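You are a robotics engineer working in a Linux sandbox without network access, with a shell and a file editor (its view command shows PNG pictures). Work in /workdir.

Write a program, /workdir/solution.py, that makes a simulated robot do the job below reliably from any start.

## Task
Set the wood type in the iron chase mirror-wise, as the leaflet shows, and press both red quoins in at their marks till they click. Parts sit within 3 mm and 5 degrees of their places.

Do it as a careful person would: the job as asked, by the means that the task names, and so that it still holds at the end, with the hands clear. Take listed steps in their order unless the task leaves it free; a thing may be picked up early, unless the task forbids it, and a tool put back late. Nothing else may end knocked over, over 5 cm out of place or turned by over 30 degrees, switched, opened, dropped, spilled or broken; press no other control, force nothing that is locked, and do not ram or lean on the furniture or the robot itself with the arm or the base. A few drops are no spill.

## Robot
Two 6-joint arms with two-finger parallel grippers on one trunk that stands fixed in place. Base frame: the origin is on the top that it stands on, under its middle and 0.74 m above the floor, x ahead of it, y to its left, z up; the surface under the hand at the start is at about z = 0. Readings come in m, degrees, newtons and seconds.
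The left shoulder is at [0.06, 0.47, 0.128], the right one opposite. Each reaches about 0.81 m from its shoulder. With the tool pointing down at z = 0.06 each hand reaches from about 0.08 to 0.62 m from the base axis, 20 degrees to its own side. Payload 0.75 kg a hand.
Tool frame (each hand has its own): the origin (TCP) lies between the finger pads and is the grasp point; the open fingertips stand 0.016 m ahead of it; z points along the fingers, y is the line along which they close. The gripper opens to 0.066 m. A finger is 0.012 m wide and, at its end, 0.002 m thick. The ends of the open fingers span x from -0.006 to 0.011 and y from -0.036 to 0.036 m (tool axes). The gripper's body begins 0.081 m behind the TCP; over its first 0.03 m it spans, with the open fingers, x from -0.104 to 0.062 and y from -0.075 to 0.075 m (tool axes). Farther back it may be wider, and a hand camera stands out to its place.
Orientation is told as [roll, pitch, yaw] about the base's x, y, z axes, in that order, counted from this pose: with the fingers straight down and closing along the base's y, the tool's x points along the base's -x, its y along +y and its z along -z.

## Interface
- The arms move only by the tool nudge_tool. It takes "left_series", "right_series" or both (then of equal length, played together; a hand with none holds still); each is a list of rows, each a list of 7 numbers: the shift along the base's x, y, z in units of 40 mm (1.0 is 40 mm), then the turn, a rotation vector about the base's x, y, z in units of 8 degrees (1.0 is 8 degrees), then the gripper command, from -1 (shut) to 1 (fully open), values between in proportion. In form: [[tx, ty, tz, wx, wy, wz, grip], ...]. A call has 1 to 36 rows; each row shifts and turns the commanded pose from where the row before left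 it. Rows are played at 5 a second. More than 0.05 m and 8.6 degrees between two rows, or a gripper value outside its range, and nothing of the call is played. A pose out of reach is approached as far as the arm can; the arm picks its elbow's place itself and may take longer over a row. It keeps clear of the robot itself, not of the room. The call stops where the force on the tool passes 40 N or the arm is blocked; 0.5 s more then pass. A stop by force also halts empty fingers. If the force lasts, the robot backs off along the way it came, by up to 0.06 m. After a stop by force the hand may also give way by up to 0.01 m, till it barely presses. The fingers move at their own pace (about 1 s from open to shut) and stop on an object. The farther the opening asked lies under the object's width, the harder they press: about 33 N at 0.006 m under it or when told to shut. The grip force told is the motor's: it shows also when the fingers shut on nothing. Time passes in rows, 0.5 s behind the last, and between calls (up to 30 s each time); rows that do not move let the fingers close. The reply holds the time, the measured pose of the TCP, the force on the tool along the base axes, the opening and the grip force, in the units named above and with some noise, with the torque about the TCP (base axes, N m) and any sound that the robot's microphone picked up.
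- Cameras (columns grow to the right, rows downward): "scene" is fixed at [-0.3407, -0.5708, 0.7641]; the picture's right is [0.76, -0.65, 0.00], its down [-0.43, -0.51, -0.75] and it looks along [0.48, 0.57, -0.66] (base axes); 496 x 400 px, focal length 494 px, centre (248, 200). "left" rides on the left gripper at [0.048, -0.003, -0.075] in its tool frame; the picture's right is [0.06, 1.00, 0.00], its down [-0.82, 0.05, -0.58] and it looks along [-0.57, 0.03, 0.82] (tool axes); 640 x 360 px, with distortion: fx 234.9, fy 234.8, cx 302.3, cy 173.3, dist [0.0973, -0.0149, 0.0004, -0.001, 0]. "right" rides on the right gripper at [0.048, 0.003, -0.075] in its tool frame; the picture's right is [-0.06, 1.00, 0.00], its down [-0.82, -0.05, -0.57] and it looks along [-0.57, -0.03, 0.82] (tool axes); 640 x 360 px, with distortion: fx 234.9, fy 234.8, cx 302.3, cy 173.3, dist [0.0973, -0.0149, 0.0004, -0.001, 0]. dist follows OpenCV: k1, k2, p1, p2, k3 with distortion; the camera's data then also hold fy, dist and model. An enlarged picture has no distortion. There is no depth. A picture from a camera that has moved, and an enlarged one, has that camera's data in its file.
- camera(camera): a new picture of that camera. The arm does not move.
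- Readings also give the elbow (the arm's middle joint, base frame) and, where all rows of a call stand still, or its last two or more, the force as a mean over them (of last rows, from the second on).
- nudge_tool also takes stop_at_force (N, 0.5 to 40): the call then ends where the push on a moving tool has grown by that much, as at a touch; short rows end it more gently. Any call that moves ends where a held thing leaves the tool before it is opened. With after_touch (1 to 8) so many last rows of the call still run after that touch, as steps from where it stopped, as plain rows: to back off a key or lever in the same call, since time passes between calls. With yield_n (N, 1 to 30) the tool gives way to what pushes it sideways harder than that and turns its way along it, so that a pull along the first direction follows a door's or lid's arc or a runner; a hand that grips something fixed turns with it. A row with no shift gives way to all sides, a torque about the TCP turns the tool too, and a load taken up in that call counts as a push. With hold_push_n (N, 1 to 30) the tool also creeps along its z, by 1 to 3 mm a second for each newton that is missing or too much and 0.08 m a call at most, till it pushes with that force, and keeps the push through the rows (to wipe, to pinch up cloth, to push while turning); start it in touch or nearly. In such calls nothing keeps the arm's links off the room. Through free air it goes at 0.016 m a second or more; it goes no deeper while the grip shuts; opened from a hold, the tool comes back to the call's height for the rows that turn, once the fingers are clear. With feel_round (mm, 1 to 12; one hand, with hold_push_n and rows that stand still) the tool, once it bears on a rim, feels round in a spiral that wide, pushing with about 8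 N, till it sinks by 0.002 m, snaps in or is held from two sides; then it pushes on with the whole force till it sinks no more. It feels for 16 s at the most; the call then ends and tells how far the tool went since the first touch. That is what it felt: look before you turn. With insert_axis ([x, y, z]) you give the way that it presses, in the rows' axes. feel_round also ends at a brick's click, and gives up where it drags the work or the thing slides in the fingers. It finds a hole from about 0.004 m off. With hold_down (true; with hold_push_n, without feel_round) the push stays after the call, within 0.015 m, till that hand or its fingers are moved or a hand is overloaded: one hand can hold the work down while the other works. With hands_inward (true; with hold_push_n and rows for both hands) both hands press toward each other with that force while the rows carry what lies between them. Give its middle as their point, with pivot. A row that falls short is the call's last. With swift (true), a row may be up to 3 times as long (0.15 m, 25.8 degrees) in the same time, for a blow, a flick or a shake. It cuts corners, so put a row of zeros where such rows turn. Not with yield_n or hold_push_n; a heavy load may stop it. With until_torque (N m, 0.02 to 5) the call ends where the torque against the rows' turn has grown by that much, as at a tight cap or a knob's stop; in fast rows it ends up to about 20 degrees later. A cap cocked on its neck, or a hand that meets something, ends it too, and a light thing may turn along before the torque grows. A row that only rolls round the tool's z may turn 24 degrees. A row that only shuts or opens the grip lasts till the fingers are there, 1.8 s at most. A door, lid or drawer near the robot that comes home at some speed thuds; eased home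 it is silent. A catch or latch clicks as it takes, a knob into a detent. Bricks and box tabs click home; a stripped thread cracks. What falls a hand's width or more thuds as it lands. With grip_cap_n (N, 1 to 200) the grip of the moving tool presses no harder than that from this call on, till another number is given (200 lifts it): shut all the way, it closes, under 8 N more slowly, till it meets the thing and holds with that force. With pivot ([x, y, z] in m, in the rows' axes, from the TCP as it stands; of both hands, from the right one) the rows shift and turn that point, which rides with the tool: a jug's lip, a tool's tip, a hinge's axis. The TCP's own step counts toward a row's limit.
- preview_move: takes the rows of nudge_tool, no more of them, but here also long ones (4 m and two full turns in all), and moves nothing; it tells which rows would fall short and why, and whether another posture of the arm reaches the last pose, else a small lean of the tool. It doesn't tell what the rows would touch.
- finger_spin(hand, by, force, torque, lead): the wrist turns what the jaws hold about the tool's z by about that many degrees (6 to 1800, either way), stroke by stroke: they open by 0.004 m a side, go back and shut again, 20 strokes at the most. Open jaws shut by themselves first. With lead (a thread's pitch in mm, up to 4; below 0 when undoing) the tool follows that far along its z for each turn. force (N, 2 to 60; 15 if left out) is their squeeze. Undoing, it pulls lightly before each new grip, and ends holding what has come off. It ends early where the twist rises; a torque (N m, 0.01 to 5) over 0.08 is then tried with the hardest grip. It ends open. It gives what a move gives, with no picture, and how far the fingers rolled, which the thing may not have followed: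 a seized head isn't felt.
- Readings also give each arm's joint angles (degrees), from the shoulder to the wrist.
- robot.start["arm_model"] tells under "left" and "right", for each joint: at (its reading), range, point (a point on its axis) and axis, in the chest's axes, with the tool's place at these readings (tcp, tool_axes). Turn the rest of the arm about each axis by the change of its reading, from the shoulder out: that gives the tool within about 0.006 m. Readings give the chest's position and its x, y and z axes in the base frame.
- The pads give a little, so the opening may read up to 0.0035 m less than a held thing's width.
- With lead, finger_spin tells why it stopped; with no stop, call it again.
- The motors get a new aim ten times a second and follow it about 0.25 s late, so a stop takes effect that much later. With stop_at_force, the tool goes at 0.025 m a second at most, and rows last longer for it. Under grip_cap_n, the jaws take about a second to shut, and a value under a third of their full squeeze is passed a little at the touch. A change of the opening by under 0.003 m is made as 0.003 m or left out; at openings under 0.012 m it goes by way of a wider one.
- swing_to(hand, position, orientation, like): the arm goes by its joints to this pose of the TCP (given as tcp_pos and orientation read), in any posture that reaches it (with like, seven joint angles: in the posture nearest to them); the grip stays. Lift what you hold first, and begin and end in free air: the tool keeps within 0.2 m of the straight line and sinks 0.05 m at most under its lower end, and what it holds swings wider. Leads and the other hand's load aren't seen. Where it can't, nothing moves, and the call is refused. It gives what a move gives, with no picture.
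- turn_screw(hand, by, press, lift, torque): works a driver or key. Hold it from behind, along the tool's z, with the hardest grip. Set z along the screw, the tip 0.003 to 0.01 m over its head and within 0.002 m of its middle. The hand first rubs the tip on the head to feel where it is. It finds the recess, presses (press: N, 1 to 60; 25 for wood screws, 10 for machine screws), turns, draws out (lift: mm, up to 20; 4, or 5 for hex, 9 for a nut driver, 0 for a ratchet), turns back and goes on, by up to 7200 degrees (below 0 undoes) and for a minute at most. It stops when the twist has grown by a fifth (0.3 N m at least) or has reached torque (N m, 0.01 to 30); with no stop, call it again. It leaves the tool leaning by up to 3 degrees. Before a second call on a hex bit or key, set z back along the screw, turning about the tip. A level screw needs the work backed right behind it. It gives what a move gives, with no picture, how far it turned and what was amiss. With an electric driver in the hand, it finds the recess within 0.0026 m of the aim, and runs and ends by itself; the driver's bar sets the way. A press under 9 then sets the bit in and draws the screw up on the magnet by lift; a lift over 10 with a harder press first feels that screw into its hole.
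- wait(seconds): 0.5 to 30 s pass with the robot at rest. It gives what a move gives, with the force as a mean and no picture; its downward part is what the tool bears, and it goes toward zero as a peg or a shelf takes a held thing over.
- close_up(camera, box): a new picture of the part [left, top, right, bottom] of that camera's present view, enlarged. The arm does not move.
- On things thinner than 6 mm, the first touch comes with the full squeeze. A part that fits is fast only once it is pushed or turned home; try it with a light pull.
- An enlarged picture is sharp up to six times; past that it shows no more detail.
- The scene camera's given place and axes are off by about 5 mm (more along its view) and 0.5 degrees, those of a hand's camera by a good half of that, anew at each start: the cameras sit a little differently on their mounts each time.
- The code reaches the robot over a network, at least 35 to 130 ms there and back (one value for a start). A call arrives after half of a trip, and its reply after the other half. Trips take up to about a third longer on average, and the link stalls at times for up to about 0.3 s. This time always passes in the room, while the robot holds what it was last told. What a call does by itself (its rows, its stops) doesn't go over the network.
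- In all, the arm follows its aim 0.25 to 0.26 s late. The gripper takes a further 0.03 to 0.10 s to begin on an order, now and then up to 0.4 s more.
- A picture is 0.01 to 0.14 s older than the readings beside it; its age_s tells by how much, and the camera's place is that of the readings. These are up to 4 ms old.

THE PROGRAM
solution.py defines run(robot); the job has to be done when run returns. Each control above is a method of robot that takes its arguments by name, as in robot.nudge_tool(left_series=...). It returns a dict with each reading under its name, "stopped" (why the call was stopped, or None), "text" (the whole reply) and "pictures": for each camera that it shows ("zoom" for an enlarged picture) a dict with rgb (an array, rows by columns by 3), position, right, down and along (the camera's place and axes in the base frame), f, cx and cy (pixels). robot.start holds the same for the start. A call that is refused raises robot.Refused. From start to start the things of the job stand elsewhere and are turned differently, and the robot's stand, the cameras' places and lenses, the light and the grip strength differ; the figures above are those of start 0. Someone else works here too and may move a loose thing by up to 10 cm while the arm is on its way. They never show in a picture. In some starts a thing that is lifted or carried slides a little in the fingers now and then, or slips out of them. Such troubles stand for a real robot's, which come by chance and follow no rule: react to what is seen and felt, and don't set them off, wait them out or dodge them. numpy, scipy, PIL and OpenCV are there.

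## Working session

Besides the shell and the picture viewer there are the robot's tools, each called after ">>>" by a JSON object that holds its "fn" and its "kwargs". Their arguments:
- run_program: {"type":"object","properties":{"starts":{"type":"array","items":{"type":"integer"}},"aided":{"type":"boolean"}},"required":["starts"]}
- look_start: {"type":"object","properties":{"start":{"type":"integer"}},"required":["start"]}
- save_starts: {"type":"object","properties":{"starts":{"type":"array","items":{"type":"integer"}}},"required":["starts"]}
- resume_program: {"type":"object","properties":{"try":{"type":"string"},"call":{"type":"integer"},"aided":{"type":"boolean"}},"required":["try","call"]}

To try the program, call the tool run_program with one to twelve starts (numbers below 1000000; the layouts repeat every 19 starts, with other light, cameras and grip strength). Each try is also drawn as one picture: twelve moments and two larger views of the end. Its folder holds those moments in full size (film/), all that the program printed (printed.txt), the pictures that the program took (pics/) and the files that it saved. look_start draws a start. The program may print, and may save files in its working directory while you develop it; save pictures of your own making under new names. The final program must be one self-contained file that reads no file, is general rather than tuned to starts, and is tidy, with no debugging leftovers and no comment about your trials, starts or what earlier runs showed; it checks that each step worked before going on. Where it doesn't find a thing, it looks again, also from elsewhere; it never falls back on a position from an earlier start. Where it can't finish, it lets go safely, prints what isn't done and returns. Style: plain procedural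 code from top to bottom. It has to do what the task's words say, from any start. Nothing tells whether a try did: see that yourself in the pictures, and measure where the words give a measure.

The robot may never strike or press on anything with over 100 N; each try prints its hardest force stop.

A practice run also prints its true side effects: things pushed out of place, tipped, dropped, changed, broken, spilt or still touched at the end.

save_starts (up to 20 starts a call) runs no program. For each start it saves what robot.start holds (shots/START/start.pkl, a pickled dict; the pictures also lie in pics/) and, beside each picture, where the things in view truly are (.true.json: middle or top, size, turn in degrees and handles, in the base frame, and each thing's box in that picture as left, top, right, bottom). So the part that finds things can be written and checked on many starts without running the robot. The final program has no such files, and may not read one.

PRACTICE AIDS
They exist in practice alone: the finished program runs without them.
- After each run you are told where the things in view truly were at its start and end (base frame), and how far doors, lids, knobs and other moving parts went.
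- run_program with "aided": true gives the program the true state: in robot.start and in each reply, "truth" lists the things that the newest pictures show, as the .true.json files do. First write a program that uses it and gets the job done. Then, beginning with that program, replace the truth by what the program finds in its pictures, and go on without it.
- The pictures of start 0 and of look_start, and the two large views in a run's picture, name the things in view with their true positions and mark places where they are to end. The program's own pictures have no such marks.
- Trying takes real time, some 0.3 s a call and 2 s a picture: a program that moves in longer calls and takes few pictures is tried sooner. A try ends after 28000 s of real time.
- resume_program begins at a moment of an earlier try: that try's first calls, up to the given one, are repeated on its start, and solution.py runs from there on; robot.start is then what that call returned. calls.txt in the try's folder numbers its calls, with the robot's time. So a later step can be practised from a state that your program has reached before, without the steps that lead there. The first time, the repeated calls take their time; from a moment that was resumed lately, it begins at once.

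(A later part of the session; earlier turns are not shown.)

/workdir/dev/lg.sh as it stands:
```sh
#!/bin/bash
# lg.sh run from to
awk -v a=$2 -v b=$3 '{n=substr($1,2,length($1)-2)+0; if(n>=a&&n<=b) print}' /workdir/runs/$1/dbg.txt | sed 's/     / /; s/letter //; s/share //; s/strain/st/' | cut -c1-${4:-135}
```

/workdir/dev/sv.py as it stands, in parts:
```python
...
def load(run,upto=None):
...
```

>>> {"fn": "run_program", "kwargs": {"starts": [1,4,5,7,9,10,11,12,13,14]}}

```text
start 1: the program ran to its end; ended at 1232 s after 668 calls; force stops 0; side effects: none; picture: runs/023_start1/film.png
truly, at the start (base frame, m): letter p block middle [0.139, -0.233, 0.012], turned -25.0 degrees; letter o block middle [0.191, 0.216, 0.012], turned 89.0 degrees; letter t block middle [0.452, -0.183, 0.012], turned 75.0 degrees; letter s block middle [0.035, 0.294, 0.012], turned -61.0 degrees; wide spacer middle [0.335, 0.281, 0.008], turned 119.0 degrees; ampersand block middle [0.174, -0.119, 0.012], turned 169.0 degrees; thin reglet middle [0.402, 0.249, 0.008], turned 90.0 degrees; letter p block middle [0.305, 0.2, 0.012], turned -90.0 degrees; letter r block middle [0.148, 0.0, 0.012], turned 123.0 degrees; letter i block middle [0.273, 0.293, 0.012], turned -33.0 degrees; letter n block middle [0.454, -0.032, 0.012], turned 158.0 degrees; letter t block middle [0.048, 0.107, 0.012], turned 30.0 degrees; narrow spacer middle [0.082, 0.216, 0.008], turned -137.0 degrees; thick reglet middle [0.416, -0.308, 0.008], turned 169.0 degrees; wedge quoin middle [0.43, 0.099, 0.008], turned -100.0 degrees; wedge quoin middle [0.448, -0.107, 0.008], turned 113.0 degrees
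truly, at the end (base frame, m): letter p block middle [0.325, -0.072, 0.024], turned -90.0 degrees; letter o block middle [0.325, -0.042, 0.024], turned 90.0 degrees; letter t block middle [0.325, -0.014, 0.024], turned -90.0 degrees; letter s block middle [0.274, 0.057, 0.024], turned -90.0 degrees; wide spacer middle [0.325, 0.038, 0.02], turned 90.0 degrees; ampersand block middle [0.325, 0.068, 0.024], turned -90.0 degrees; thin reglet middle [0.3, 0.0, 0.02], turned 90.0 degrees; letter p block middle [0.274, -0.072, 0.024], turned -90.0 degrees; letter r block middle [0.274, -0.043, 0.024], turned -90.0 degrees; letter i block middle [0.274, -0.021, 0.024], turned -90.0 degrees; letter n block middle [0.274, 0.002, 0.024], turned -90.0 degrees; letter t block middle [0.274, 0.031, 0.024], turned -90.0 degrees; letter s block middle [0.325, 0.012, 0.024], turned -90.0 degrees; narrow spacer middle [0.274, 0.078, 0.02], turned 90.0 degrees; thick reglet middle [0.247, 0.0, 0.02], turned -90.0 degrees; wedge quoin middle [0.232, 0.045, 0.023], turned 90.0 degrees
[668] Not done: the quoin is not in its place. The last trouble: None.

start 4: the program ran to its end; ended at 1291 s after 688 calls; force stops 0; side effects: none; picture: runs/023_start4/film.png
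truly, at the start (base frame, m): letter p block middle [0.118, -0.015, 0.012], turned -54.0 degrees; letter o block middle [0.428, 0.399, 0.012], turned 123.0 degrees; letter t block middle [0.465, -0.147, 0.012], turned 57.0 degrees; letter s block middle [0.065, 0.125, 0.012], turned 108.0 degrees; wide spacer middle [0.46, 0.136, 0.008], turned -43.0 degrees; ampersand block middle [0.238, -0.27, 0.012], turned -114.0 degrees; thin reglet middle [0.281, 0.341, 0.008], turned 180.0 degrees; letter p block middle [0.26, 0.246, 0.012], turned 31.0 degrees; letter r block middle [0.464, -0.282, 0.012], turned -45.0 degrees; letter i block middle [0.392, 0.229, 0.012], turned 163.0 degrees; letter n block middle [0.27, -0.183, 0.012], turned -63.0 degrees; letter t block middle [0.316, 0.392, 0.012], turned -26.0 degrees; letter s block middle [0.161, -0.091, 0.012], turned 13.0 degrees; narrow spacer middle [0.136, 0.08, 0.008], turned -140.0 degrees; thick reglet middle [0.36, -0.262, 0.008], turned -83.0 degrees; wedge quoin middle [0.411, 0.053, 0.008], turned -64.0 degrees
truly, at the end (base frame, m): letter p block middle [0.325, -0.072, 0.024], turned -90.0 degrees; letter o block middle [0.325, -0.042, 0.024], turned 90.0 degrees; letter t block middle [0.325, -0.014, 0.024], turned -90.0 degrees; letter s block middle [0.274, 0.057, 0.024], turned -90.0 degrees; wide spacer middle [0.325, 0.038, 0.02], turned -90.0 degrees; ampersand block middle [0.325, 0.068, 0.024], turned -90.0 degrees; thin reglet middle [0.3, 0.0, 0.02], turned -90.0 degrees; letter p block middle [0.274, -0.072, 0.024], turned -90.0 degrees; letter r block middle [0.274, -0.043, 0.024], turned -90.0 degrees; letter i block middle [0.274, -0.021, 0.024], turned 90.0 degrees; letter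 n block middle [0.274, 0.002, 0.024], turned -90.0 degrees; letter t block middle [0.274, 0.031, 0.024], turned -90.0 degrees; letter s block middle [0.325, 0.012, 0.024], turned -90.0 degrees; narrow spacer middle [0.274, 0.078, 0.02], turned -90.0 degrees; thick reglet middle [0.247, 0.0, 0.02], turned 90.0 degrees; wedge quoin middle [0.232, 0.045, 0.023], turned 90.0 degrees
[688] The forme is set, and both quoins have clicked home.

start 5: the program ran to its end; ended at 1375 s after 734 calls; force stops 0; side effects: none; picture: runs/023_start5/film.png
truly, at the start (base frame, m): letter p block middle [0.223, -0.188, 0.012], turned 102.0 degrees; letter o block middle [0.253, 0.351, 0.012], turned 111.0 degrees; letter t block middle [0.369, -0.101, 0.012], turned -67.0 degrees; letter s block middle [0.061, 0.271, 0.012], turned 98.0 degrees; wide spacer middle [0.232, 0.272, 0.008], turned 72.0 degrees; ampersand block middle [0.418, 0.11, 0.012], turned -18.0 degrees; thin reglet middle [0.38, 0.316, 0.008], turned -93.0 degrees; letter p block middle [0.244, 0.536, 0.012], turned 77.0 degrees; letter r block middle [0.124, -0.024, 0.012], turned -13.0 degrees; letter i block middle [0.456, 0.244, 0.012], turned -125.0 degrees; letter n block middle [0.449, -0.059, 0.012], turned 56.0 degrees; letter t block middle [0.148, 0.115, 0.012], turned -70.0 degrees; letter s block middle [0.133, -0.175, 0.012], turned -33.0 degrees; narrow spacer middle [0.334, 0.381, 0.008], turned 20.0 degrees; thick reglet middle [0.458, -0.222, 0.008], turned 44.0 degrees; wedge quoin middle [0.455, 0.175, 0.008], turned -154.0 degrees
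truly, at the end (base frame, m): letter p block middle [0.325, -0.022, 0.024], turned -90.0 degrees; letter o block middle [0.325, 0.008, 0.024], turned -90.0 degrees; letter t block middle [0.325, 0.036, 0.024], turned -90.0 degrees; letter s block middle [0.274, 0.107, 0.024], turned -90.0 degrees; wide spacer middle [0.325, 0.087, 0.02], turned -90.0 degrees; ampersand block middle [0.325, 0.118, 0.024], turned -90.0 degrees; thin reglet middle [0.3, 0.05, 0.02], turned 90.0 degrees; letter p block middle [0.274, -0.022, 0.024], turned -90.0 degrees; letter r block middle [0.274, 0.007, 0.024], turned -90.0 degrees; letter i block middle [0.274, 0.029, 0.024], turned 90.0 degrees; letter n block middle [0.274, 0.052, 0.024], turned -90.0 degrees; letter t block middle [0.274, 0.081, 0.024], turned -90.0 degrees; letter s block middle [0.325, 0.061, 0.024], turned -90.0 degrees; narrow spacer middle [0.274, 0.128, 0.02], turned 90.0 degrees; thick reglet middle [0.247, 0.05, 0.02], turned 90.0 degrees; wedge quoin middle [0.232, 0.005, 0.023], turned 90.0 degrees
[734] The forme is set, and both quoins have clicked home.

start 7: the program ran to its end; ended at 1360 s after 766 calls; force stops 0; side effects: none; picture: runs/023_start7/film.png
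truly, at the start (base frame, m): letter p block middle [0.06, -0.328, 0.012], turned -147.0 degrees; letter o block middle [0.33, 0.422, 0.012], turned 82.0 degrees; letter t block middle [0.085, -0.223, 0.012], turned 150.0 degrees; letter s block middle [0.336, 0.201, 0.012], turned -8.0 degrees; wide spacer middle [0.464, -0.028, 0.008], turned -72.0 degrees; ampersand block middle [0.122, -0.143, 0.012], turned 111.0 degrees; thin reglet middle [0.396, 0.339, 0.008], turned -92.0 degrees; letter p block middle [0.148, 0.372, 0.012], turned 16.0 degrees; letter r block middle [0.48, -0.199, 0.012], turned 143.0 degrees; letter i block middle [0.158, 0.014, 0.012], turned 3.0 degrees; letter n block middle [0.362, -0.237, 0.012], turned -4.0 degrees; letter t block middle [0.445, 0.237, 0.012], turned 148.0 degrees; letter s block middle [0.258, -0.256, 0.012], turned 171.0 degrees; narrow spacer middle [0.241, 0.247, 0.008], turned -70.0 degrees; thick reglet middle [0.36, -0.318, 0.008], turned -3.0 degrees; wedge quoin middle [0.494, 0.097, 0.008], turned 75.0 degrees
truly, at the end (base frame, m): letter p block middle [0.325, -0.072, 0.024], turned -90.0 degrees; letter o block middle [0.325, -0.042, 0.024], turned -90.0 degrees; letter t block middle [0.274, 0.031, 0.024], turned -90.0 degrees; letter s block middle [0.325, 0.012, 0.024], turned -90.0 degrees; wide spacer middle [0.325, 0.038, 0.02], turned -90.0 degrees; ampersand block middle [0.325, 0.068, 0.024], turned -90.0 degrees; thin reglet middle [0.3, 0.0, 0.02], turned -90.0 degrees; letter p block middle [0.274, -0.072, 0.024], turned -90.0 degrees; letter r block middle [0.274, -0.043, 0.024], turned -90.0 degrees; letter i block middle [0.274, -0.021, 0.024], turned 90.0 degrees; letter n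 block middle [0.274, 0.002, 0.024], turned -90.0 degrees; letter t block middle [0.325, -0.014, 0.024], turned -90.0 degrees; letter s block middle [0.274, 0.057, 0.024], turned -90.0 degrees; narrow spacer middle [0.274, 0.078, 0.02], turned -90.0 degrees; thick reglet middle [0.247, 0.0, 0.02], turned 90.0 degrees; wedge quoin middle [0.232, -0.045, 0.023], turned 90.0 degrees
[493] Trouble: a place is out of the reach of the left arm
[766] The forme is set, and both quoins have clicked home.

start 9: the program ran to its end; ended at 875 s after 484 calls; force stops 0; side effects: none; picture: runs/023_start9/film.png
truly, at the start (base frame, m): letter p block middle [0.47, -0.204, 0.012], turned 119.0 degrees; letter o block middle [0.132, -0.094, 0.012], turned 89.0 degrees; letter t block middle [0.197, -0.422, 0.012], turned 80.0 degrees; letter s block middle [0.341, 0.128, 0.012], turned -98.0 degrees; wide spacer middle [0.228, 0.226, 0.008], turned -39.0 degrees; ampersand block middle [0.128, -0.219, 0.012], turned 158.0 degrees; thin reglet middle [0.324, 0.172, 0.008], turned -175.0 degrees; letter p block middle [0.201, 0.094, 0.012], turned 128.0 degrees; letter r block middle [0.333, -0.306, 0.012], turned 85.0 degrees; letter n block middle [0.217, -0.311, 0.012], turned 9.0 degrees; letter t block middle [0.488, 0.134, 0.012], turned -24.0 degrees; letter s block middle [0.047, -0.256, 0.012], turned 150.0 degrees; narrow spacer middle [0.279, 0.341, 0.008], turned -28.0 degrees; thick reglet middle [0.439, -0.417, 0.008], turned -18.0 degrees; wedge quoin middle [0.482, -0.113, 0.008], turned 102.0 degrees; wedge quoin middle [0.409, -0.309, 0.008], turned 102.0 degrees
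truly, at the end (base frame, m): letter p block middle [0.325, -0.172, 0.024], turned -90.0 degrees; letter o block middle [0.325, -0.142, 0.024], turned 90.0 degrees; letter t block middle [0.266, -0.069, 0.024], turned -90.0 degrees; letter s block middle [0.325, -0.089, 0.024], turned -90.0 degrees; wide spacer middle [0.325, -0.063, 0.02], turned -90.0 degrees; ampersand block middle [0.325, -0.032, 0.024], turned -90.0 degrees; thin reglet middle [0.3, -0.1, 0.02], turned -90.0 degrees; letter p block middle [0.201, 0.094, 0.012], turned 128.0 degrees; letter r block middle [0.333, -0.306, 0.012], turned 85.0 degrees; letter n block middle [0.266, -0.098, 0.024], turned -90.0 degrees; letter t block middle [0.325, -0.114, 0.024], turned -90.0 degrees; letter s block middle [0.266, -0.043, 0.024], turned -90.0 degrees; narrow spacer middle [0.266, -0.022, 0.02], turned -90.0 degrees; thick reglet middle [0.439, -0.417, 0.008], turned -18.0 degrees; wedge quoin middle [0.409, -0.309, 0.008], turned 102.0 degrees; letter k block middle [0.308, -0.484, 0.012], turned -87.0 degrees
[471] Trouble: no hand can get at the letter I
[471] Trouble: no hand can get at the letter I
[471] Trouble: no hand can get at the letter I
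[471] Trouble: no hand can get at the letter I
[471] Trouble: no hand can get at the letter I
[471] Trouble: no hand can get at the letter I
[471] Trouble: no hand can get at the letter I
[471] Trouble: no hand can get at the letter I
[471] Trouble: no hand can get at the letter I
[471] Trouble: no hand can get at the letter I
[471] Trouble: no hand can get at the letter I
[471] Trouble: no hand can get at the letter I
[484] Not done: the narrow spacer is not in its place; the letter S is not in its place; the letter T is not in its place; the letter N is not in its place; the letter I is not in its place; the letter R is not in its place; the letter P is not in its place; the thick reglet is not in its place; the quoin is not in its place; the quoin is not in its place; 0 of the 2 quoins clicked home. The last trouble: no hand can get at the letter I.

start 10: the program ran to its end; ended at 1342 s after 735 calls; force stops 0; side effects: none; picture: runs/023_start10/film.png
truly, at the start (base frame, m): letter p block middle [0.324, -0.28, 0.012], turned -153.0 degrees; letter o block middle [0.165, -0.068, 0.012], turned -50.0 degrees; letter t block middle [0.435, -0.332, 0.012], turned -107.0 degrees; letter s block middle [0.265, 0.248, 0.012], turned -113.0 degrees; wide spacer middle [0.125, 0.212, 0.008], turned -64.0 degrees; ampersand block middle [0.145, -0.135, 0.012], turned 16.0 degrees; thin reglet middle [0.363, 0.327, 0.008], turned 81.0 degrees; letter p block middle [0.149, 0.332, 0.012], turned 146.0 degrees; letter r block middle [0.023, -0.147, 0.012], turned 0.0 degrees; letter i block middle [0.157, 0.001, 0.012], turned -32.0 degrees; letter n block middle [0.445, 0.033, 0.012], turned -52.0 degrees; letter t block middle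 [0.42, 0.286, 0.012], turned -155.0 degrees; letter s block middle [0.057, -0.325, 0.012], turned -44.0 degrees; narrow spacer middle [0.259, 0.387, 0.008], turned -9.0 degrees; thick reglet middle [0.396, -0.165, 0.008], turned -162.0 degrees; wedge quoin middle [0.381, 0.159, 0.008], turned -99.0 degrees
truly, at the end (base frame, m): letter p block middle [0.325, -0.072, 0.024], turned -90.0 degrees; letter o block middle [0.325, -0.042, 0.024], turned -90.0 degrees; letter t block middle [0.274, 0.031, 0.024], turned -90.0 degrees; letter s block middle [0.325, 0.011, 0.024], turned -90.0 degrees; wide spacer middle [0.325, 0.037, 0.02], turned -90.0 degrees; ampersand block middle [0.325, 0.068, 0.024], turned -90.0 degrees; thin reglet middle [0.3, 0.0, 0.02], turned 90.0 degrees; letter p block middle [0.274, -0.072, 0.024], turned -90.0 degrees; letter r block middle [0.274, -0.043, 0.024], turned -90.0 degrees; letter i block middle [0.274, -0.021, 0.024], turned 90.0 degrees; letter n block middle [0.274, 0.002, 0.024], turned -90.0 degrees; letter t block middle [0.325, -0.014, 0.024], turned -90.0 degrees; letter s block middle [0.274, 0.057, 0.024], turned -90.0 degrees; narrow spacer middle [0.274, 0.078, 0.02], turned -90.0 degrees; thick reglet middle [0.247, 0.0, 0.02], turned -90.0 degrees; wedge quoin middle [0.232, 0.045, 0.023], turned 90.0 degrees
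[364] Trouble: the right arm was stopped: out of reach
[459] Trouble: the letter N lies otherwise than thought
[735] The forme is set, and both quoins have clicked home.

start 11: the program ran to its end; ended at 1476 s after 861 calls; force stops 1, the hardest at 40 N; side effects: none; picture: runs/023_start11/film.png
truly, at the start (base frame, m): letter p block middle [0.079, -0.274, 0.012], turned -81.0 degrees; letter o block middle [0.361, 0.14, 0.012], turned 6.0 degrees; letter t block middle [0.313, -0.296, 0.012], turned -27.0 degrees; letter s block middle [0.434, 0.073, 0.012], turned 49.0 degrees; wide spacer middle [0.079, -0.031, 0.008], turned -152.0 degrees; ampersand block middle [0.374, -0.386, 0.012], turned 105.0 degrees; thin reglet middle [0.156, 0.276, 0.008], turned -42.0 degrees; letter p block middle [0.23, 0.073, 0.012], turned -52.0 degrees; letter r block middle [0.151, -0.192, 0.012], turned 7.0 degrees; letter i block middle [0.081, -0.112, 0.012], turned 155.0 degrees; letter n block middle [0.441, -0.365, 0.012], turned -7.0 degrees; letter t block middle [0.255, 0.156, 0.012], turned 115.0 degrees; letter s block middle [0.385, -0.281, 0.012], turned -153.0 degrees; narrow spacer middle [0.082, 0.053, 0.008], turned -31.0 degrees; thick reglet middle [0.555, -0.39, 0.008], turned -71.0 degrees; wedge quoin middle [0.44, -0.119, 0.008], turned 131.0 degrees
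truly, at the end (base frame, m): letter p block middle [0.274, -0.172, 0.024], turned -90.0 degrees; letter o block middle [0.325, -0.142, 0.024], turned 90.0 degrees; letter t block middle [0.325, -0.114, 0.024], turned -90.0 degrees; letter s block middle [0.325, -0.088, 0.024], turned -90.0 degrees; wide spacer middle [0.325, -0.062, 0.02], turned 90.0 degrees; ampersand block middle [0.325, -0.031, 0.024], turned -90.0 degrees; thin reglet middle [0.3, -0.1, 0.02], turned -90.0 degrees; letter p block middle [0.325, -0.172, 0.024], turned -90.0 degrees; letter r block middle [0.274, -0.143, 0.024], turned -90.0 degrees; letter i block middle [0.274, -0.121, 0.024], turned -90.0 degrees; letter n block middle [0.274, -0.098, 0.024], turned -90.0 degrees; letter t block middle [0.274, -0.069, 0.024], turned -90.0 degrees; letter s block middle [0.274, -0.044, 0.024], turned -90.0 degrees; narrow spacer middle [0.274, -0.022, 0.02], turned 90.0 degrees; thick reglet middle [0.247, -0.1, 0.02], turned 90.0 degrees; wedge quoin middle [0.232, -0.055, 0.023], turned -90.0 degrees
[322] Trouble: the thin reglet is not where it was
[339] Trouble: the thin reglet is not where it was
[602] Trouble: something is in the way of the right hand
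[614] Trouble: the right arm was stopped: stopped in row 9 (right hand): the force on the tool passed its limit at 40 N (the readings are from after the stop); the commanded pose is now the measured one
[861] The forme is set, and both quoins have clicked home.

start 12: the program ran to its end; ended at 1362 s after 764 calls; force stops 0; side effects: none; picture: runs/023_start12/film.png
truly, at the start (base frame, m): letter p block middle [0.273, -0.315, 0.012], turned -15.0 degrees; letter o block middle [0.434, 0.302, 0.012], turned 131.0 degrees; letter t block middle [0.411, -0.386, 0.012], turned -51.0 degrees; letter s block middle [0.263, 0.196, 0.012], turned 146.0 degrees; wide spacer middle [0.208, 0.252, 0.008], turned 11.0 degrees; ampersand block middle [0.1, -0.104, 0.012], turned -147.0 degrees; thin reglet middle [0.4, 0.213, 0.008], turned 29.0 degrees; letter p block middle [0.192, 0.102, 0.012], turned -142.0 degrees; letter r block middle [0.351, -0.311, 0.012], turned 116.0 degrees; letter i block middle [0.253, 0.107, 0.012], turned -172.0 degrees; letter n block middle [0.194, -0.296, 0.012], turned 120.0 degrees; letter t block middle [0.344, 0.093, 0.012], turned -92.0 degrees; letter s block middle [0.119, -0.348, 0.012], turned -28.0 degrees; narrow spacer middle [0.128, 0.052, 0.008], turned 10.0 degrees; thick reglet middle [0.48, -0.33, 0.008], turned 179.0 degrees; wedge quoin middle [0.405, 0.058, 0.008], turned 64.0 degrees
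truly, at the end (base frame, m): letter p block middle [0.325, -0.172, 0.024], turned -90.0 degrees; letter o block middle [0.325, -0.142, 0.024], turned -90.0 degrees; letter t block middle [0.274, -0.069, 0.024], turned -90.0 degrees; letter s block middle [0.325, -0.088, 0.024], turned -90.0 degrees; wide spacer middle [0.325, -0.062, 0.02], turned 90.0 degrees; ampersand block middle [0.325, -0.032, 0.024], turned -90.0 degrees; thin reglet middle [0.3, -0.1, 0.02], turned 90.0 degrees; letter p block middle [0.274, -0.172, 0.024], turned -90.0 degrees; letter r block middle [0.274, -0.143, 0.024], turned -90.0 degrees; letter i block middle [0.274, -0.121, 0.024], turned -90.0 degrees; letter n block middle [0.274, -0.098, 0.024], turned -90.0 degrees; letter t block middle [0.325, -0.114, 0.024], turned -90.0 degrees; letter s block middle [0.274, -0.043, 0.024], turned -90.0 degrees; narrow spacer middle [0.274, -0.022, 0.02], turned -90.0 degrees; thick reglet middle [0.247, -0.1, 0.02], turned -90.0 degrees; wedge quoin middle [0.232, -0.055, 0.023], turned 90.0 degrees
[419] Trouble: the letter N lies otherwise than thought
[764] The forme is set, and both quoins have clicked home.

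start 13: the program ran to its end; ended at 1262 s after 662 calls; force stops 0; side effects: none; picture: runs/023_start13/film.png
truly, at the start (base frame, m): letter p block middle [0.272, -0.323, 0.012], turned 4.0 degrees; letter o block middle [0.289, 0.399, 0.012], turned -164.0 degrees; letter t block middle [0.189, -0.184, 0.012], turned 108.0 degrees; wide spacer middle [0.37, 0.481, 0.008], turned -93.0 degrees; ampersand block middle [0.138, 0.043, 0.012], turned 108.0 degrees; thin reglet middle [0.093, 0.261, 0.008], turned -16.0 degrees; letter p block middle [0.137, 0.148, 0.012], turned 33.0 degrees; letter r block middle [0.123, -0.069, 0.012], turned -177.0 degrees; letter i block middle [0.208, 0.189, 0.012], turned -174.0 degrees; letter n block middle [0.312, -0.162, 0.012], turned -78.0 degrees; letter t block middle [0.035, 0.165, 0.012], turned 147.0 degrees; letter s block middle [0.169, -0.243, 0.012], turned 12.0 degrees; narrow spacer middle [0.43, 0.076, 0.008], turned 46.0 degrees; thick reglet middle [0.405, -0.302, 0.008], turned -159.0 degrees; wedge quoin middle [0.39, 0.178, 0.008], turned 36.0 degrees; wedge quoin middle [0.385, -0.182, 0.008], turned -132.0 degrees
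truly, at the end (base frame, m): letter p block middle [0.325, -0.072, 0.024], turned -90.0 degrees; letter o block middle [0.325, -0.042, 0.024], turned -90.0 degrees; letter t block middle [0.325, -0.014, 0.024], turned -90.0 degrees; letter s block middle [0.274, 0.057, 0.024], turned -90.0 degrees; wide spacer middle [0.325, 0.038, 0.02], turned -90.0 degrees; ampersand block middle [0.325, 0.068, 0.024], turned -90.0 degrees; thin reglet middle [0.3, 0.0, 0.02], turned 90.0 degrees; letter p block middle [0.274, -0.072, 0.024], turned -90.0 degrees; letter r block middle [0.274, -0.043, 0.024], turned -90.0 degrees; letter i block middle [0.274, -0.022, 0.024], turned -90.0 degrees; letter n block middle [0.274, 0.002, 0.024], turned -90.0 degrees; letter t block middle [0.274, 0.031, 0.024], turned -90.0 degrees; letter s block middle [0.325, 0.012, 0.024], turned -90.0 degrees; narrow spacer middle [0.274, 0.078, 0.02], turned -90.0 degrees; thick reglet middle [0.247, 0.0, 0.02], turned -90.0 degrees; wedge quoin middle [0.232, 0.045, 0.023], turned 90.0 degrees
[115] Trouble: the letter & is not where it was
[662] The forme is set, and both quoins have clicked home.

start 14: the program ran to its end; ended at 1250 s after 670 calls; force stops 0; side effects: none; picture: runs/023_start14/film.png
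truly, at the start (base frame, m): letter p block middle [0.143, 0.045, 0.012], turned -65.0 degrees; letter o block middle [0.042, 0.316, 0.012], turned 98.0 degrees; letter t block middle [0.257, -0.184, 0.012], turned -66.0 degrees; letter s block middle [0.386, 0.161, 0.012], turned 174.0 degrees; wide spacer middle [0.4, 0.399, 0.008], turned -10.0 degrees; ampersand block middle [0.136, -0.127, 0.012], turned 65.0 degrees; thin reglet middle [0.184, 0.335, 0.008], turned -131.0 degrees; letter p block middle [0.538, 0.256, 0.012], turned 152.0 degrees; letter r block middle [0.213, -0.274, 0.012], turned -143.0 degrees; letter i block middle [0.447, 0.21, 0.012], turned 61.0 degrees; letter n block middle [0.469, 0.033, 0.012], turned -4.0 degrees; letter t block middle [0.068, 0.091, 0.012], turned 146.0 degrees; letter s block middle [0.477, -0.378, 0.012], turned 81.0 degrees; narrow spacer middle [0.214, 0.212, 0.008], turned 32.0 degrees; thick reglet middle [0.384, -0.202, 0.008], turned -140.0 degrees; wedge quoin middle [0.388, 0.038, 0.008], turned -64.0 degrees
truly, at the end (base frame, m): letter p block middle [0.325, -0.072, 0.024], turned -90.0 degrees; letter o block middle [0.325, -0.042, 0.024], turned -90.0 degrees; letter t block middle [0.325, -0.014, 0.024], turned -90.0 degrees; letter s block middle [0.325, 0.011, 0.024], turned -90.0 degrees; wide spacer middle [0.325, 0.038, 0.02], turned 90.0 degrees; ampersand block middle [0.325, 0.068, 0.024], turned -90.0 degrees; thin reglet middle [0.3, 0.0, 0.02], turned -90.0 degrees; letter p block middle [0.274, -0.072, 0.024], turned -90.0 degrees; letter r block middle [0.274, -0.043, 0.024], turned -90.0 degrees; letter i block middle [0.274, -0.021, 0.024], turned 90.0 degrees; letter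 n block middle [0.274, 0.002, 0.024], turned -90.0 degrees; letter t block middle [0.274, 0.031, 0.024], turned -90.0 degrees; letter s block middle [0.274, 0.057, 0.024], turned -90.0 degrees; narrow spacer middle [0.274, 0.078, 0.02], turned -90.0 degrees; thick reglet middle [0.247, 0.0, 0.02], turned -90.0 degrees; wedge quoin middle [0.232, -0.045, 0.023], turned 90.0 degrees
[372] Trouble: the letter N lies otherwise than thought
[670] The forme is set, and both quoins have clicked home.
```

```bash
cd /workdir; head -2 runs/023_start9/dbg.txt | cut -c1-700; python3 - <<'EOF'
import json,glob
for f in glob.glob('/workdir/shots/9/pics/*.true.json'):
    d=json.load(open(f))
    d=d if isinstance(d,list) else d.get('things',d)
    for t in d:
        if ' i ' in t['name'] or 'chase' in t['name'] or 'leaf' in t['name']: print(f[-22:],{k:v for k,v in t.items() if k in('name','middle','top','turn','size','box')})
EOF
ls shots/9/pics; echo; dev/lg.sh 023_start1 600 700 260 | tail -22
```

```text
[112] chase 288.1 -101.7 12.0 0.0 0.0 0.1 [array([ 1. , -0.3,  0. , -2.8, -0.2,  2.2]), array([-0.4, -0.4, -0. ,  0.2,  0.1,  0. ])] 12
[112] [('E', 230, -483), ('quoin', 399, -314), ('S', 343, 126), ('&', 129, -219), ('I', 104, 332), ('N', 217, -312), ('O', 134, -96), ('S', 48, -257), ('T', 197, -423), ('P', 204, 92), ('quoin', 474, -118), ('K', 308, -483), ('thick reglet', 440, -419), ('T', 491, 133), ('P', 473, -207), ('thin reglet', 326, 170), ('R', 335, -306), ('I', 556, 63), ('wide spacer', 230, 224), ('narrow spacer', 282, 339)]
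000_left.json
000_left.png
000_left.true.json
000_right.json
000_right.png
000_right.true.json
000_scene.json
000_scene.png
000_scene.true.json

[659] chase  0.81 n 230 st 1.2 | -0.7 2.5 -0.3 0.0 0.3 0.1
[660] place quoin 0.77 n 220 st 1.3 | -53.1 -50.1 0.1 0.0 0.0 0.0
[663] chase  0.85 n 228 st 1.1 | -1.3 -2.0 -0.9 -0.2 -0.1 0.0
[663] place & 0.74 n 375 st 10.7 | 40.0 68.1 1.1 0.8 0.4 -90.1
[663] place wide spacer 0.91 n 97 st 0.6 | 39.9 37.4 0.2 0.1 -0.1 -90.0
[663] place S 0.76 n 326 st 6.5 | 40.0 11.3 0.9 0.5 -0.2 -89.9
[663] place T 0.70 n 276 st 2.0 | 40.4 -14.4 0.2 0.4 -0.4 -89.9
[663] place O 0.70 n 332 st 3.0 | 40.2 -42.4 0.3 0.5 -0.4 -89.7
[663] place P 0.77 n 263 st 6.5 | 40.2 -72.0 0.8 0.3 -0.5 -89.9
[666] chase  0.86 n 208 st 0.4 | 0.5 0.0 -0.8 -0.1 0.2 -0.1
[666] place narrow spacer 0.94 n 83 st 0.6 | -11.1 78.5 0.1 0.1 -0.1 -89.7
[666] place S 0.78 n 329 st 2.4 | -11.0 56.5 0.5 0.2 -0.1 -89.8
[666] place T 0.66 n 236 st 9.0 | -10.9 30.5 0.9 0.6 -0.5 -90.1
[666] place N 0.74 n 338 st 6.4 | -10.8 2.1 0.4 0.8 -0.7 -89.9
[666] place I 0.77 n 240 st 4.3 | -10.8 -21.4 0.6 0.2 -0.5 -89.8
[666] place R 0.75 n 353 st 9.3 | -10.8 -43.4 0.9 0.7 -0.7 -89.8
[666] place P 0.78 n 268 st 7.9 | -10.9 -72.5 0.9 0.1 -0.7 -89.9
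[668] !! Not done: the quoin is not in its place. The last trouble: None.
[668] END & -0.2 0.2 0.0 -0.1 | wide spacer -0.3 0.1 0.0 0.0 | S -0.2 0.0 0.0 0.1 | T 0.2 -0.1 0.0 0.1 | O -0.0 -0.2 0.0 0.3 | P -0.0 -0.2 0.0 0.1 | thin reglet -0.4 0.0 0.0 0.0
[668] END narrow spacer -0.9 -0.4 0.0 0.3 | S -0.8 -0.0 0.0 0.2 | T -0.7 0.2 0.0 -0.1 | N -0.6 -0.2 0.0 0.1 | I -0.6 -0.1 0.0 0.2 | R -0.6 0.0 0.0 0.2 | P -0.7 0.1 0.0 0.1
[668] END thick reglet -1.4 0.0 0.0 0.0
[668] END quoin 0.6 -0.7 0.0 0.4 | quoin -5.0 -0.6 0.0 0.0
```

```bash
cd /workdir; dev/lg.sh 023_start11 315 350 170; echo; dev/lg.sh 023_start11 580 660 170; echo;  dev/lg.sh 023_start10 350 380 170; echo; dev/lg.sh 023_start10 450 465 170; echo; dev/lg.sh 023_start7 480 530 170
```

```text
[316] chase  0.60 n 291 st 1.9 | -1.3 -3.1 -0.5 -0.3 -0.2 0.2
[317] place P 0.36 n 248 st 0.8 | 33.0 -69.9 0.1 0.1 -0.0 -89.8
[317] place P 0.88 n 251 st 0.9 | 33.0 -71.9 0.0 0.2 0.1 -90.0
[318] thin reglet 154.3 276.5 0.3 -0.8 0.5 -42.1 left cost 2.5 grip 0.0 0.0 8.3 -31.3 0.0 177.3  t 861
[322] identify thin reglet 0.90 n 239 st 0.2 | 153.2 275.7 0.2 -0.9 0.5 -42.2
[322] !! Trouble: the thin reglet is not where it was
[336] thin reglet 154.3 278.4 0.1 -0.8 -2.0 138.0 left cost 2.5 grip 0.0 0.0 8.3 -31.3 0.0 177.3  t 907
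[339] identify thin reglet 0.89 n 241 st 0.5 | 153.3 276.6 0.5 1.5 -0.6 -42.2
[339] !! Trouble: the thin reglet is not where it was

[581] grip P 0.85 n 290 st 0.6 | moved 1.0 0.0 -0.2 0.0 -0.3 -0.1 | grip -2.0 -0.0 11.6 -0.0 0.5 0.1 w 41.0
[583] grip P 0.84 n 290 st 0.1 | moved 0.1 0.0 0.2 0.1 -0.1 -0.0 | grip -2.1 -0.1 11.4 -0.1 0.6 0.1 w 41.0
[584] chase  0.70 n 416 st 0.5 | -0.8 0.2 -0.3 0.3 -0.2 0.1
[586] low 3.4 -0.1 14.1 0.1 0.2 -0.0
[587] left -0.1 0.9 14.0 0.1 -0.0 -0.0
[588] down -0.0 -0.1 0.4 0.0 0.4 -0.1
[593] chase  0.64 n 526 st 0.3 | -0.8 0.1 -0.5 0.2 0.1 0.1
[594] place P 0.77 n 314 st 4.8 | -20.5 -72.3 0.6 -0.2 -0.5 -89.7
[596] chase  0.71 n 317 st 0.4 | -0.5 0.7 0.4 -0.2 -0.1 0.2
[602] !! Trouble: something is in the way of the right hand
[605] chase  0.93 n 181 st 0.5 | 0.6 -1.6 -0.6 -0.1 0.0 0.1
[605] place narrow spacer 0.92 n 71 st 0.6 | -18.3 78.4 0.1 0.1 -0.1 -89.7
[605] place S 0.77 n 271 st 4.0 | -18.9 56.4 0.8 0.1 -0.2 -90.1
[605] place T 0.77 n 217 st 6.4 | -19.2 30.5 0.9 0.2 -0.5 -90.1
[605] place N 0.78 n 314 st 4.5 | -19.2 2.2 0.6 0.6 -0.3 -90.1
[605] place I 0.79 n 217 st 2.4 | -18.7 -21.2 0.4 0.4 -0.2 -89.9
[605] place R 0.83 n 304 st 5.6 | -18.4 -42.8 0.7 0.6 -0.2 -89.9
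[605] place P 0.73 n 271 st 12.3 | -20.4 -72.0 1.1 -0.3 -0.9 -90.0
[607] chase  0.68 n 298 st 0.4 | -0.3 1.1 0.2 -0.1 -0.1 0.1
[614] !! Trouble: the right arm was stopped: stopped in row 9 (right hand): the force on the tool passed its limit at 40 N (the readings are from after the stop); the com
[617] chase  0.91 n 193 st 0.7 | 0.6 -2.1 -0.7 -0.2 0.0 0.1
[617] place narrow spacer 0.90 n 105 st 0.5 | -15.4 78.3 0.2 0.0 0.0 -90.0
[617] place S 0.79 n 375 st 10.4 | -18.7 56.3 0.8 0.2 -0.3 -90.1
[617] place T 0.75 n 281 st 7.2 | -19.3 30.5 1.0 0.2 -0.3 -90.2
[617] place N 0.75 n 386 st 3.9 | -19.3 2.1 0.7 0.3 -0.3 -90.0
[617] place I 0.76 n 250 st 2.2 | -18.8 -21.2 0.5 0.3 -0.2 -90.0
[617] place R 0.79 n 344 st 7.6 | -18.6 -42.8 1.0 0.3 -0.1 -90.0
[617] place P 0.78 n 319 st 12.5 | -20.5 -71.9 1.2 -0.4 -0.7 -90.1
[619] chase  0.70 n 301 st 0.3 | -0.3 1.0 0.2 -0.1 -0.1 0.2
[623] push narrow spacer -10.1 -1.2 1.3 -0.6 0.8 0.6
[624] back -14.6 -1.5 2.3 -0.7 0.8 0.4
[628] push S 1.2 -0.5 1.0 0.2 -0.1 -0.2
[629] back -3.7 -2.2 2.2 -0.0 -0.0 -0.4
[633] push T 1.2 -0.3 0.9 0.0 0.1 -0.0
[634] back -2.8 -0.8 2.6 -0.1 0.1 -0.2
[638] push N 1.1 0.3 0.8 0.0 -0.0 0.0
[639] back -2.9 0.6 2.2 0.1 -0.1 -0.1
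[643] push I 0.9 0.9 1.3 0.1 -0.0 -0.1
[644] back -4.4 1.1 3.2 0.3 -0.2 -0.3
[648] push R 1.0 0.3 0.9 0.2 0.0 0.1
[649] back -4.2 0.1 2.5 0.5 -0.2 -0.0
[653] push P 0.8 0.7 0.4 0.0 0.0 -0.2
[654] back -4.8 -0.2 1.5 -0.1 0.2 -0.5
[658] chase  0.91 n 198 st 0.8 | 1.1 -1.8 -0.7 -0.1 0.1 0.1
[658] place narrow spacer 0.90 n 127 st 0.3 | -13.4 78.2 0.2 0.1 -0.0 -89.5
[658] place S 0.77 n 335 st 2.2 | -10.8 56.3 0.5 0.2 -0.3 -90.0
[658] place T 0.72 n 283 st 5.2 | -10.8 30.4 0.7 0.5 -0.2 -90.0
[658] place N 0.74 n 387 st 4.2 | -10.7 1.5 0.4 0.2 -0.7 -89.9
[658] place I 0.71 n 185 st 4.2 | -10.7 -21.5 0.6 0.5 -0.3 -90.0
[658] place R 0.80 n 344 st 5.7 | -10.7 -43.3 0.8 0.3 -0.4 -89.7
[658] place P 0.79 n 315 st 7.7 | -10.7 -72.5 0.9 -0.2 -0.7 -90.1
[658] thick reglet 553.3 -393.9 0.6 -1.7 -1.9 108.6 right cost 0.0 grip 0.0 0.0 11.0 0.0 0.0 0.0  t 1506

[357] S 53.8 -319.5 0.1 0.3 -0.1 -44.5 right cost 5.5 grip 0.0 0.0 11.5 -0.3 -0.3 -90.0 via 106.5 -74.9 0.0 0.0 0.0 12.9 t 976
[361] identify S 0.90 n 366 st 1.2 | 51.8 -321.7 0.7 0.2 -0.1 -44.5
[363] second S 0.89 n 364 st 0.5 | 51.7 -321.6 0.2 0.1 -0.1 -44.6
[364] !! Trouble: the right arm was stopped: out of reach
[378] S 51.8 -321.7 0.1 0.2 -0.1 -44.5 right cost 5.9 grip 0.0 0.0 11.5 0.0 -15.0 0.0 via 131.5 64.2 0.0 0.0 0.0 159.7 t 996

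[454] chase  0.87 n 255 st 0.1 | 0.1 0.0 -0.2 -0.0 0.0 0.1
[455] place T 0.82 n 340 st 3.9 | -17.1 30.3 0.7 0.2 -0.1 -89.9
[455] N 443.3 35.1 0.7 -2.5 0.7 127.5 left cost 3.8 grip 0.0 0.0 11.4 0.0 10.0 0.0  t 1141
[459] identify N 0.76 n 397 st 2.8 | 442.7 35.6 -0.7 0.7 0.2 -52.2
[459] !! Trouble: the N lies otherwise than thought
[459] N 442.7 35.6 0.3 0.7 0.2 -52.2 left cost 0.6 grip 0.0 0.0 11.4 -15.7 0.0 179.3  t 1152
[462] identify N 0.76 n 397 st 0.1 | 442.8 35.4 -0.3 0.8 0.2 -52.3
[464] second N 0.86 n 396 st 0.1 | 442.6 35.4 -0.2 0.9 0.2 -52.2

[480] chase  0.71 n 349 st 0.4 | -1.0 0.1 -1.2 0.0 -0.1 0.1
[481] place R 0.77 n 407 st 5.7 | -18.8 -43.8 0.4 0.1 -0.3 -89.8
[483] P 147.1 373.8 0.2 -0.5 0.1 16.2 left cost 8.1 grip 0.0 0.0 11.5 21.6 -21.6 88.1 via 138.3 21.1 0.0 0.0 0.0 38.3 t 1158
[487] identify P 0.87 n 289 st 0.4 | 145.8 372.4 0.7 -0.1 0.1 15.9
[489] second P 0.89 n 289 st 0.3 | 145.6 372.4 0.3 -0.1 0.1 16.0
[493] grip P 0.88 n 242 st 17.5 | moved -4.5 -0.2 -1.4 -1.2 32.6 0.7 | grip -0.1 0.9 17.0 47.7 -45.6 80.5 w 27.0
[493] !! Trouble: a place is out of the reach of the left arm
[496] grip P 0.88 n 245 st 7.2 | moved -0.8 0.1 -3.3 0.5 -0.1 -0.7 | grip -0.0 -1.6 19.3 47.0 -46.2 80.9 w 26.7
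[501] P 372.8 138.9 21.0 -89.5 -11.6 11.6 left cost 12.8 grip 0.0 -8.0 11.5 42.1 42.1 -82.7 via 109.5 76.3 0.0 0.0 0.0 156.6 t 1193
[505] identify P 0.90 n 96 st 0.6 | 372.4 141.2 21.1 -89.5 -11.3 11.4
[507] second P 0.90 n 154 st 0.6 | 372.5 141.6 21.1 -89.3 -11.3 11.5
[511] grip P 0.91 n 69 st 0.7 | moved -1.2 -0.1 -0.4 0.1 -0.0 0.1 | grip 0.0 -9.6 11.1 42.3 42.5 -82.6 w 26.7
[517] grip P 0.95 n 79 st 0.5 | moved -0.4 0.0 -0.7 0.0 0.7 0.1 | grip 0.0 -10.4 11.3 41.8 42.0 -82.9 w 26.7
[525] P 109.2 77.9 0.0 0.0 0.0 156.6 right cost 0.6 grip 0.0 0.0 11.4 0.0 -10.0 0.0  t 1239
[529] identify P 0.88 n 371 st 0.6 | 108.9 78.6 0.5 -0.5 0.0 157.3
```

```bash
cd /workdir; dev/lg.sh 023_start1 640 661 200 | head -24; python3 - <<'EOF'
import cv2,numpy as np,glob
fs=['runs/023_start1/fit/0660_place.jpg']+sorted(glob.glob('runs/023_start1/fit/06[23]*_place.jpg'))[-1:]
print(fs)
cv2.imwrite('view/a.png',np.hstack([cv2.imread(f) for f in fs]))
EOF
grep -h "grip .*moved" runs/02[13]_start*/dbg.txt | awk '{for(i=1;i<=NF;i++) if($i=="moved"){d=sqrt($(i+1)^2+$(i+3)^2); p=$(i+5); if(d>2.5||p>4||p<-4) print}}' | cut -c1-150
```

```text
[643] grip quoin 0.66 n 273 st 0.3 | moved -0.1 0.1 0.4 0.2 0.6 0.0 | grip 0.2 -0.1 13.0 -0.2 -0.7 -0.0 w 42.8
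[645] grip quoin 0.75 n 273 st 0.2 | moved 0.0 -0.1 0.1 0.2 -0.0 -0.1 | grip 0.2 -0.0 12.9 -0.3 -0.6 0.1 w 42.8
[646] chase  0.78 n 89 st 1.2 | -1.0 2.5 -0.7 0.0 0.3 0.1
[649] near -0.5 -4.1 6.8 -0.1 0.2 -0.1
[650] low -0.7 -4.1 0.1 -0.0 0.3 0.0
[651] left -0.9 -3.3 3.8 -7.5 0.4 -0.0
[652] down -0.8 -2.8 1.8 -0.3 -0.1 -0.0
[653] press 7 -54.2 -45.9 0.9 -0.2 0.3 0.0 [3.5, 8.8, 17.1] []
[654] press 11 -54.3 -46.1 -0.3 -0.1 0.3 0.1 [3.4, 10.2, 19.7] ['heard: snap']
[659] chase  0.81 n 230 st 1.2 | -0.7 2.5 -0.3 0.0 0.3 0.1
[660] place quoin 0.77 n 220 st 1.3 | -53.1 -50.1 0.1 0.0 0.0 0.0
['runs/023_start1/fit/0660_place.jpg']
[287]     grip thin reglet share 0.88 n 191 strain 0.9 | moved 4.0 -0.1 0.1 -0.0 1.9 -0.0 | grip 2.9 -0.1 7.3 1.7 0.4 180.0 w 7.3
[566]     grip thick reglet share 0.85 n 210 strain 6.3 | moved 6.6 -0.1 0.2 -0.1 -3.2 -0.1 | grip -5.1 -0.1 12.4 0.2 13.8 0.0 w 11.8
[150]     grip wide spacer share 0.86 n 96 strain 0.4 | moved -0.6 0.0 -4.4 0.1 -6.9 -0.0 | grip 0.3 0.0 11.5 20.5 -0.2 178.8 w 41.2
[299]     grip thin reglet share 0.78 n 202 strain 3.6 | moved 2.5 0.0 -0.1 0.1 0.7 -0.0 | grip 2.7 0.0 7.1 -1.6 0.1 -180.0 w 7.4
[492]     grip letter P share 0.88 n 242 strain 9.2 | moved -4.0 -0.2 -1.1 -1.2 30.0 0.5 | grip -0.1 1.6 15.8 45.4 -43.4 81.7 w 27.0
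[194]     grip letter T share 0.87 n 241 strain 3.0 | moved -2.6 0.1 -0.3 0.0 -0.2 -0.1 | grip 2.3 -0.1 10.9 -0.0 0.6 0.1 w 41.2
[383]     grip letter N share 0.88 n 281 strain 8.9 | moved -0.9 -0.0 -3.8 -0.1 2.2 -0.1 | grip 1.1 0.0 17.9 -31.8 0.3 -177.0 w 40.9
[395]     grip letter S share 0.87 n 240 strain 6.0 | moved -0.6 0.0 -3.3 0.1 1.5 0.1 | grip -1.4 -0.0 15.1 0.1 -16.0 0.1 w 41.1
[557]     grip letter R share 0.92 n 316 strain 0.2 | moved 3.3 0.0 -0.1 -0.0 -0.4 -0.3 | grip -3.4 -0.0 11.1 0.0 0.4 0.3 w 41.0
[765]     grip quoin share 0.97 n 244 strain 4.8 | moved 3.1 0.0 -0.4 -0.1 -0.1 -0.3 | grip -3.1 -0.0 14.7 0.1 -9.9 0.3 w 42.9
[470]     grip letter R share 0.90 n 297 strain 6.4 | moved 0.7 0.1 -3.7 0.2 0.1 -0.1 | grip -0.2 -0.1 15.7 -0.2 10.0 0.1 w 41.2
[493]     grip letter P share 0.88 n 242 strain 17.5 | moved -4.5 -0.2 -1.4 -1.2 32.6 0.7 | grip -0.1 0.9 17.0 47.7 -45.6 80.5 w 27.0
[496]     grip letter P share 0.88 n 245 strain 7.2 | moved -0.8 0.1 -3.3 0.5 -0.1 -0.7 | grip -0.0 -1.6 19.3 47.0 -46.2 80.9 w 26.7
```

View /workdir/view/a.png

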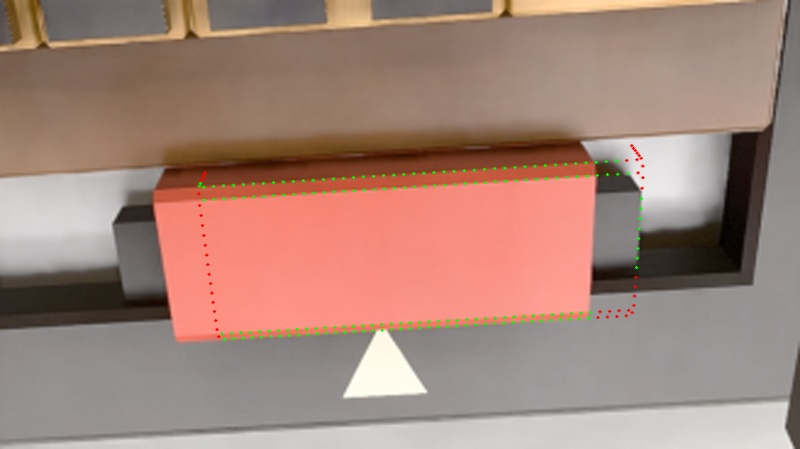

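```bash
cd /workdir; for r in runs/023_start*; do echo $(basename $r) $(grep -E "^\[[0-9]+\] +(near|low|left|down|press|place quoin)|\] quoin" $r/dbg.txt | awk '/\] quoin/{q=1; printf "| %s ", $9} q&&$2=="low"{printf "low %s,%s ",$4,$5} q&&$2=="left"{printf "L %s,%s ",$4,$5} q&&$2=="down"{printf "D %s,%s ",$4,$5} q&&/snap/{printf "snap%s ",$3} q&&$3=="quoin"&&$2=="place"{printf "=%s ",$12}'); done; cat dev/rd.py; python3 dev/rd.py 023_start11 597-602 608-614 | cut -c1-200
```

```text
023_start1 | left | left low -1.2,0.8 L -0.5,3.5 D -0.1,1.1 snap11 =45.7 | right | right | right low -4.1,0.1 L -3.3,3.8 D -2.8,1.8 snap11 =-50.1
023_start10 | left | left low -3.6,1.4 L -0.4,2.9 D -0.1,0.6 snap11 =45.5 | right | right low -4.2,1.3 L -2.1,4.2 D -1.9,1.9 snap7 =-45.4
023_start11 | right | left | right low -5.9,1.8 L 0.7,3.9 D 1.0,1.3 snap11 =45.2 | right | right | right low -5.5,1.5 L 0.3,4.1 D 0.6,1.6 snap7 =-45.5
023_start12 | left | right | right low -5.0,2.0 L -1.2,3.6 D -0.9,1.6 snap7 =45.5 | right | right | right low -5.2,1.9 L -1.3,4.8 D -1.2,2.1 snap11 =-45.4
023_start13 | left | left low -3.3,2.1 L 1.4,3.4 D 1.6,1.2 snap11 =45.6 | right | right low -5.2,1.9 L 1.2,4.1 D 1.5,1.8 snap11 =-45.6
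023_start14 | left | left | right | left low -3.0,1.7 L 1.1,3.5 D 1.7,1.4 snap11 =45.4 | left low -3.2,2.2 L 1.1,3.8 D 1.1,1.3 snap11 =-45.3
023_start4 | left | left | left low -2.3,1.3 L -0.2,3.8 D 0.0,1.4 snap11 =45.3 | left | left | right low -6.8,2.4 L -2.1,4.3 D -1.7,2.0 snap11 =-45.6
023_start5 | left | left | left low -3.0,1.7 L 0.2,3.9 D 0.1,1.3 snap11 =45.4 | left | left low -1.2,0.7 L -0.6,3.7 D 0.0,1.5 snap11 =-45.3
023_start7 | right | left | left | right | left low -2.2,1.2 L 0.9,2.9 D 1.2,0.6 snap15 =45.5 | left low -1.0,0.8 L -0.1,4.4 D 0.5,2.1 snap7 =-45.4
023_start9
import sys;sys.path.insert(0,'/workdir/dev');import hooks,numpy as np
L=hooks.read(sys.argv[1])
for a in sys.argv[2:]:
  i,j=map(int,a.split('-'))
  for n in range(i,j+1):
    name,k,r=L[n]
    if name!='nudge_tool': print(n,name);continue
    s=[x for x in k if 'series' in x][0];arm=s.split('_')[0];R=np.array(k[s])
    print(n,arm[0],len(R),'d',R[:,:3].sum(0)*40,'g %.0f'%((R[-1,6]+1)*33),'pos',np.array(r[arm+'_tcp_pos'])*1000,r[arm+'_orientation'],'F',r.get(arm+'_mean force',r[arm+'_wrist_force']),'w %.1f'%(r[arm+'_width']*1000),r.get('heard') or '',(r['stopped'] or '')[:60])
597 r 1 d [0. 0. 0.] g 0 pos [222.3 -88.8  74.2] [-23.1, -1.3, 91.9] F [0.46, 1.97, -0.66] w 0.0  
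598 r 11 d [  1.48  76.95 -15.97] g 0 pos [224.5 -12.   56.5] [-23.3, -0.9, 92.3] F [1.0, 1.4, -0.5] w 0.0  
599 r 8 d [  1.75   0.94 -23.99] g 0 pos [224.2 -11.4  38.5] [-23.4, -1.1, 92.3] F [-3.3, -7.2, 9.6] w 0.0  
600 r 5 d [ 0.18 -0.09 -0.03] g 0 pos [224.2 -11.4  38.5] [-23.5, -1.1, 92.3] F [-3.9, -2.5, 9.1] w 0.0  
601 r 5 d [ 1.    2.61 -3.83] g 0 pos [224.2 -11.4  38.4] [-23.4, -1.1, 92.4] F [-8.0, -18.7, 11.9] w 0.0  
602 r 5 d [ 1.01  1.31 -1.86] g 0 pos [224.3 -11.4  38.4] [-23.3, -0.9, 92.1] F [-9.1, -26.8, 12.5] w 0.0  
608 r 1 d [0. 0. 0.] g 0 pos [224.9 -87.9  76.4] [-23.3, -1.2, 92.0] F [0.8, 2.31, 0.06] w 0.0  
609 r 11 d [ -0.01  76.64 -17.01] g 0 pos [225.6 -13.2  56.5] [-23.1, -0.7, 92.1] F [0.4, 1.5, 0.0] w 0.0  
610 r 8 d [  0.4    1.95 -24.18] g 0 pos [225.2 -12.9  33.2] [-23.3, -0.7, 91.9] F [-1.4, -7.8, 2.0] w 0.0  
611 r 5 d [ 0.96  0.03 -0.55] g 0 pos [225.3 -12.9  33.2] [-23.3, -0.4, 92.2] F [-2.4, -3.8, 3.4] w 0.0  
612 r 5 d [ 0.16  0.17 -0.58] g 0 pos [225.2 -12.9  33.2] [-23.3, -0.6, 91.8] F [-2.4, -1.7, 6.9] w 0.0  
613 r 5 d [ 0.27  0.13 -0.55] g 0 pos [225.3 -12.9  33.2] [-23.3, -0.5, 92.2] F [-3.3, -6.1, 5.0] w 0.0  
614 r 10 d [23.92 -1.95 -6.41] g 0 pos [228.1 -11.9  34.7] [-23.0, -0.3, 92.8] F [-22.19, -28.09, 16.33] w 0.0  stopped in row 9 (right hand): the force on the tool passed 
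```

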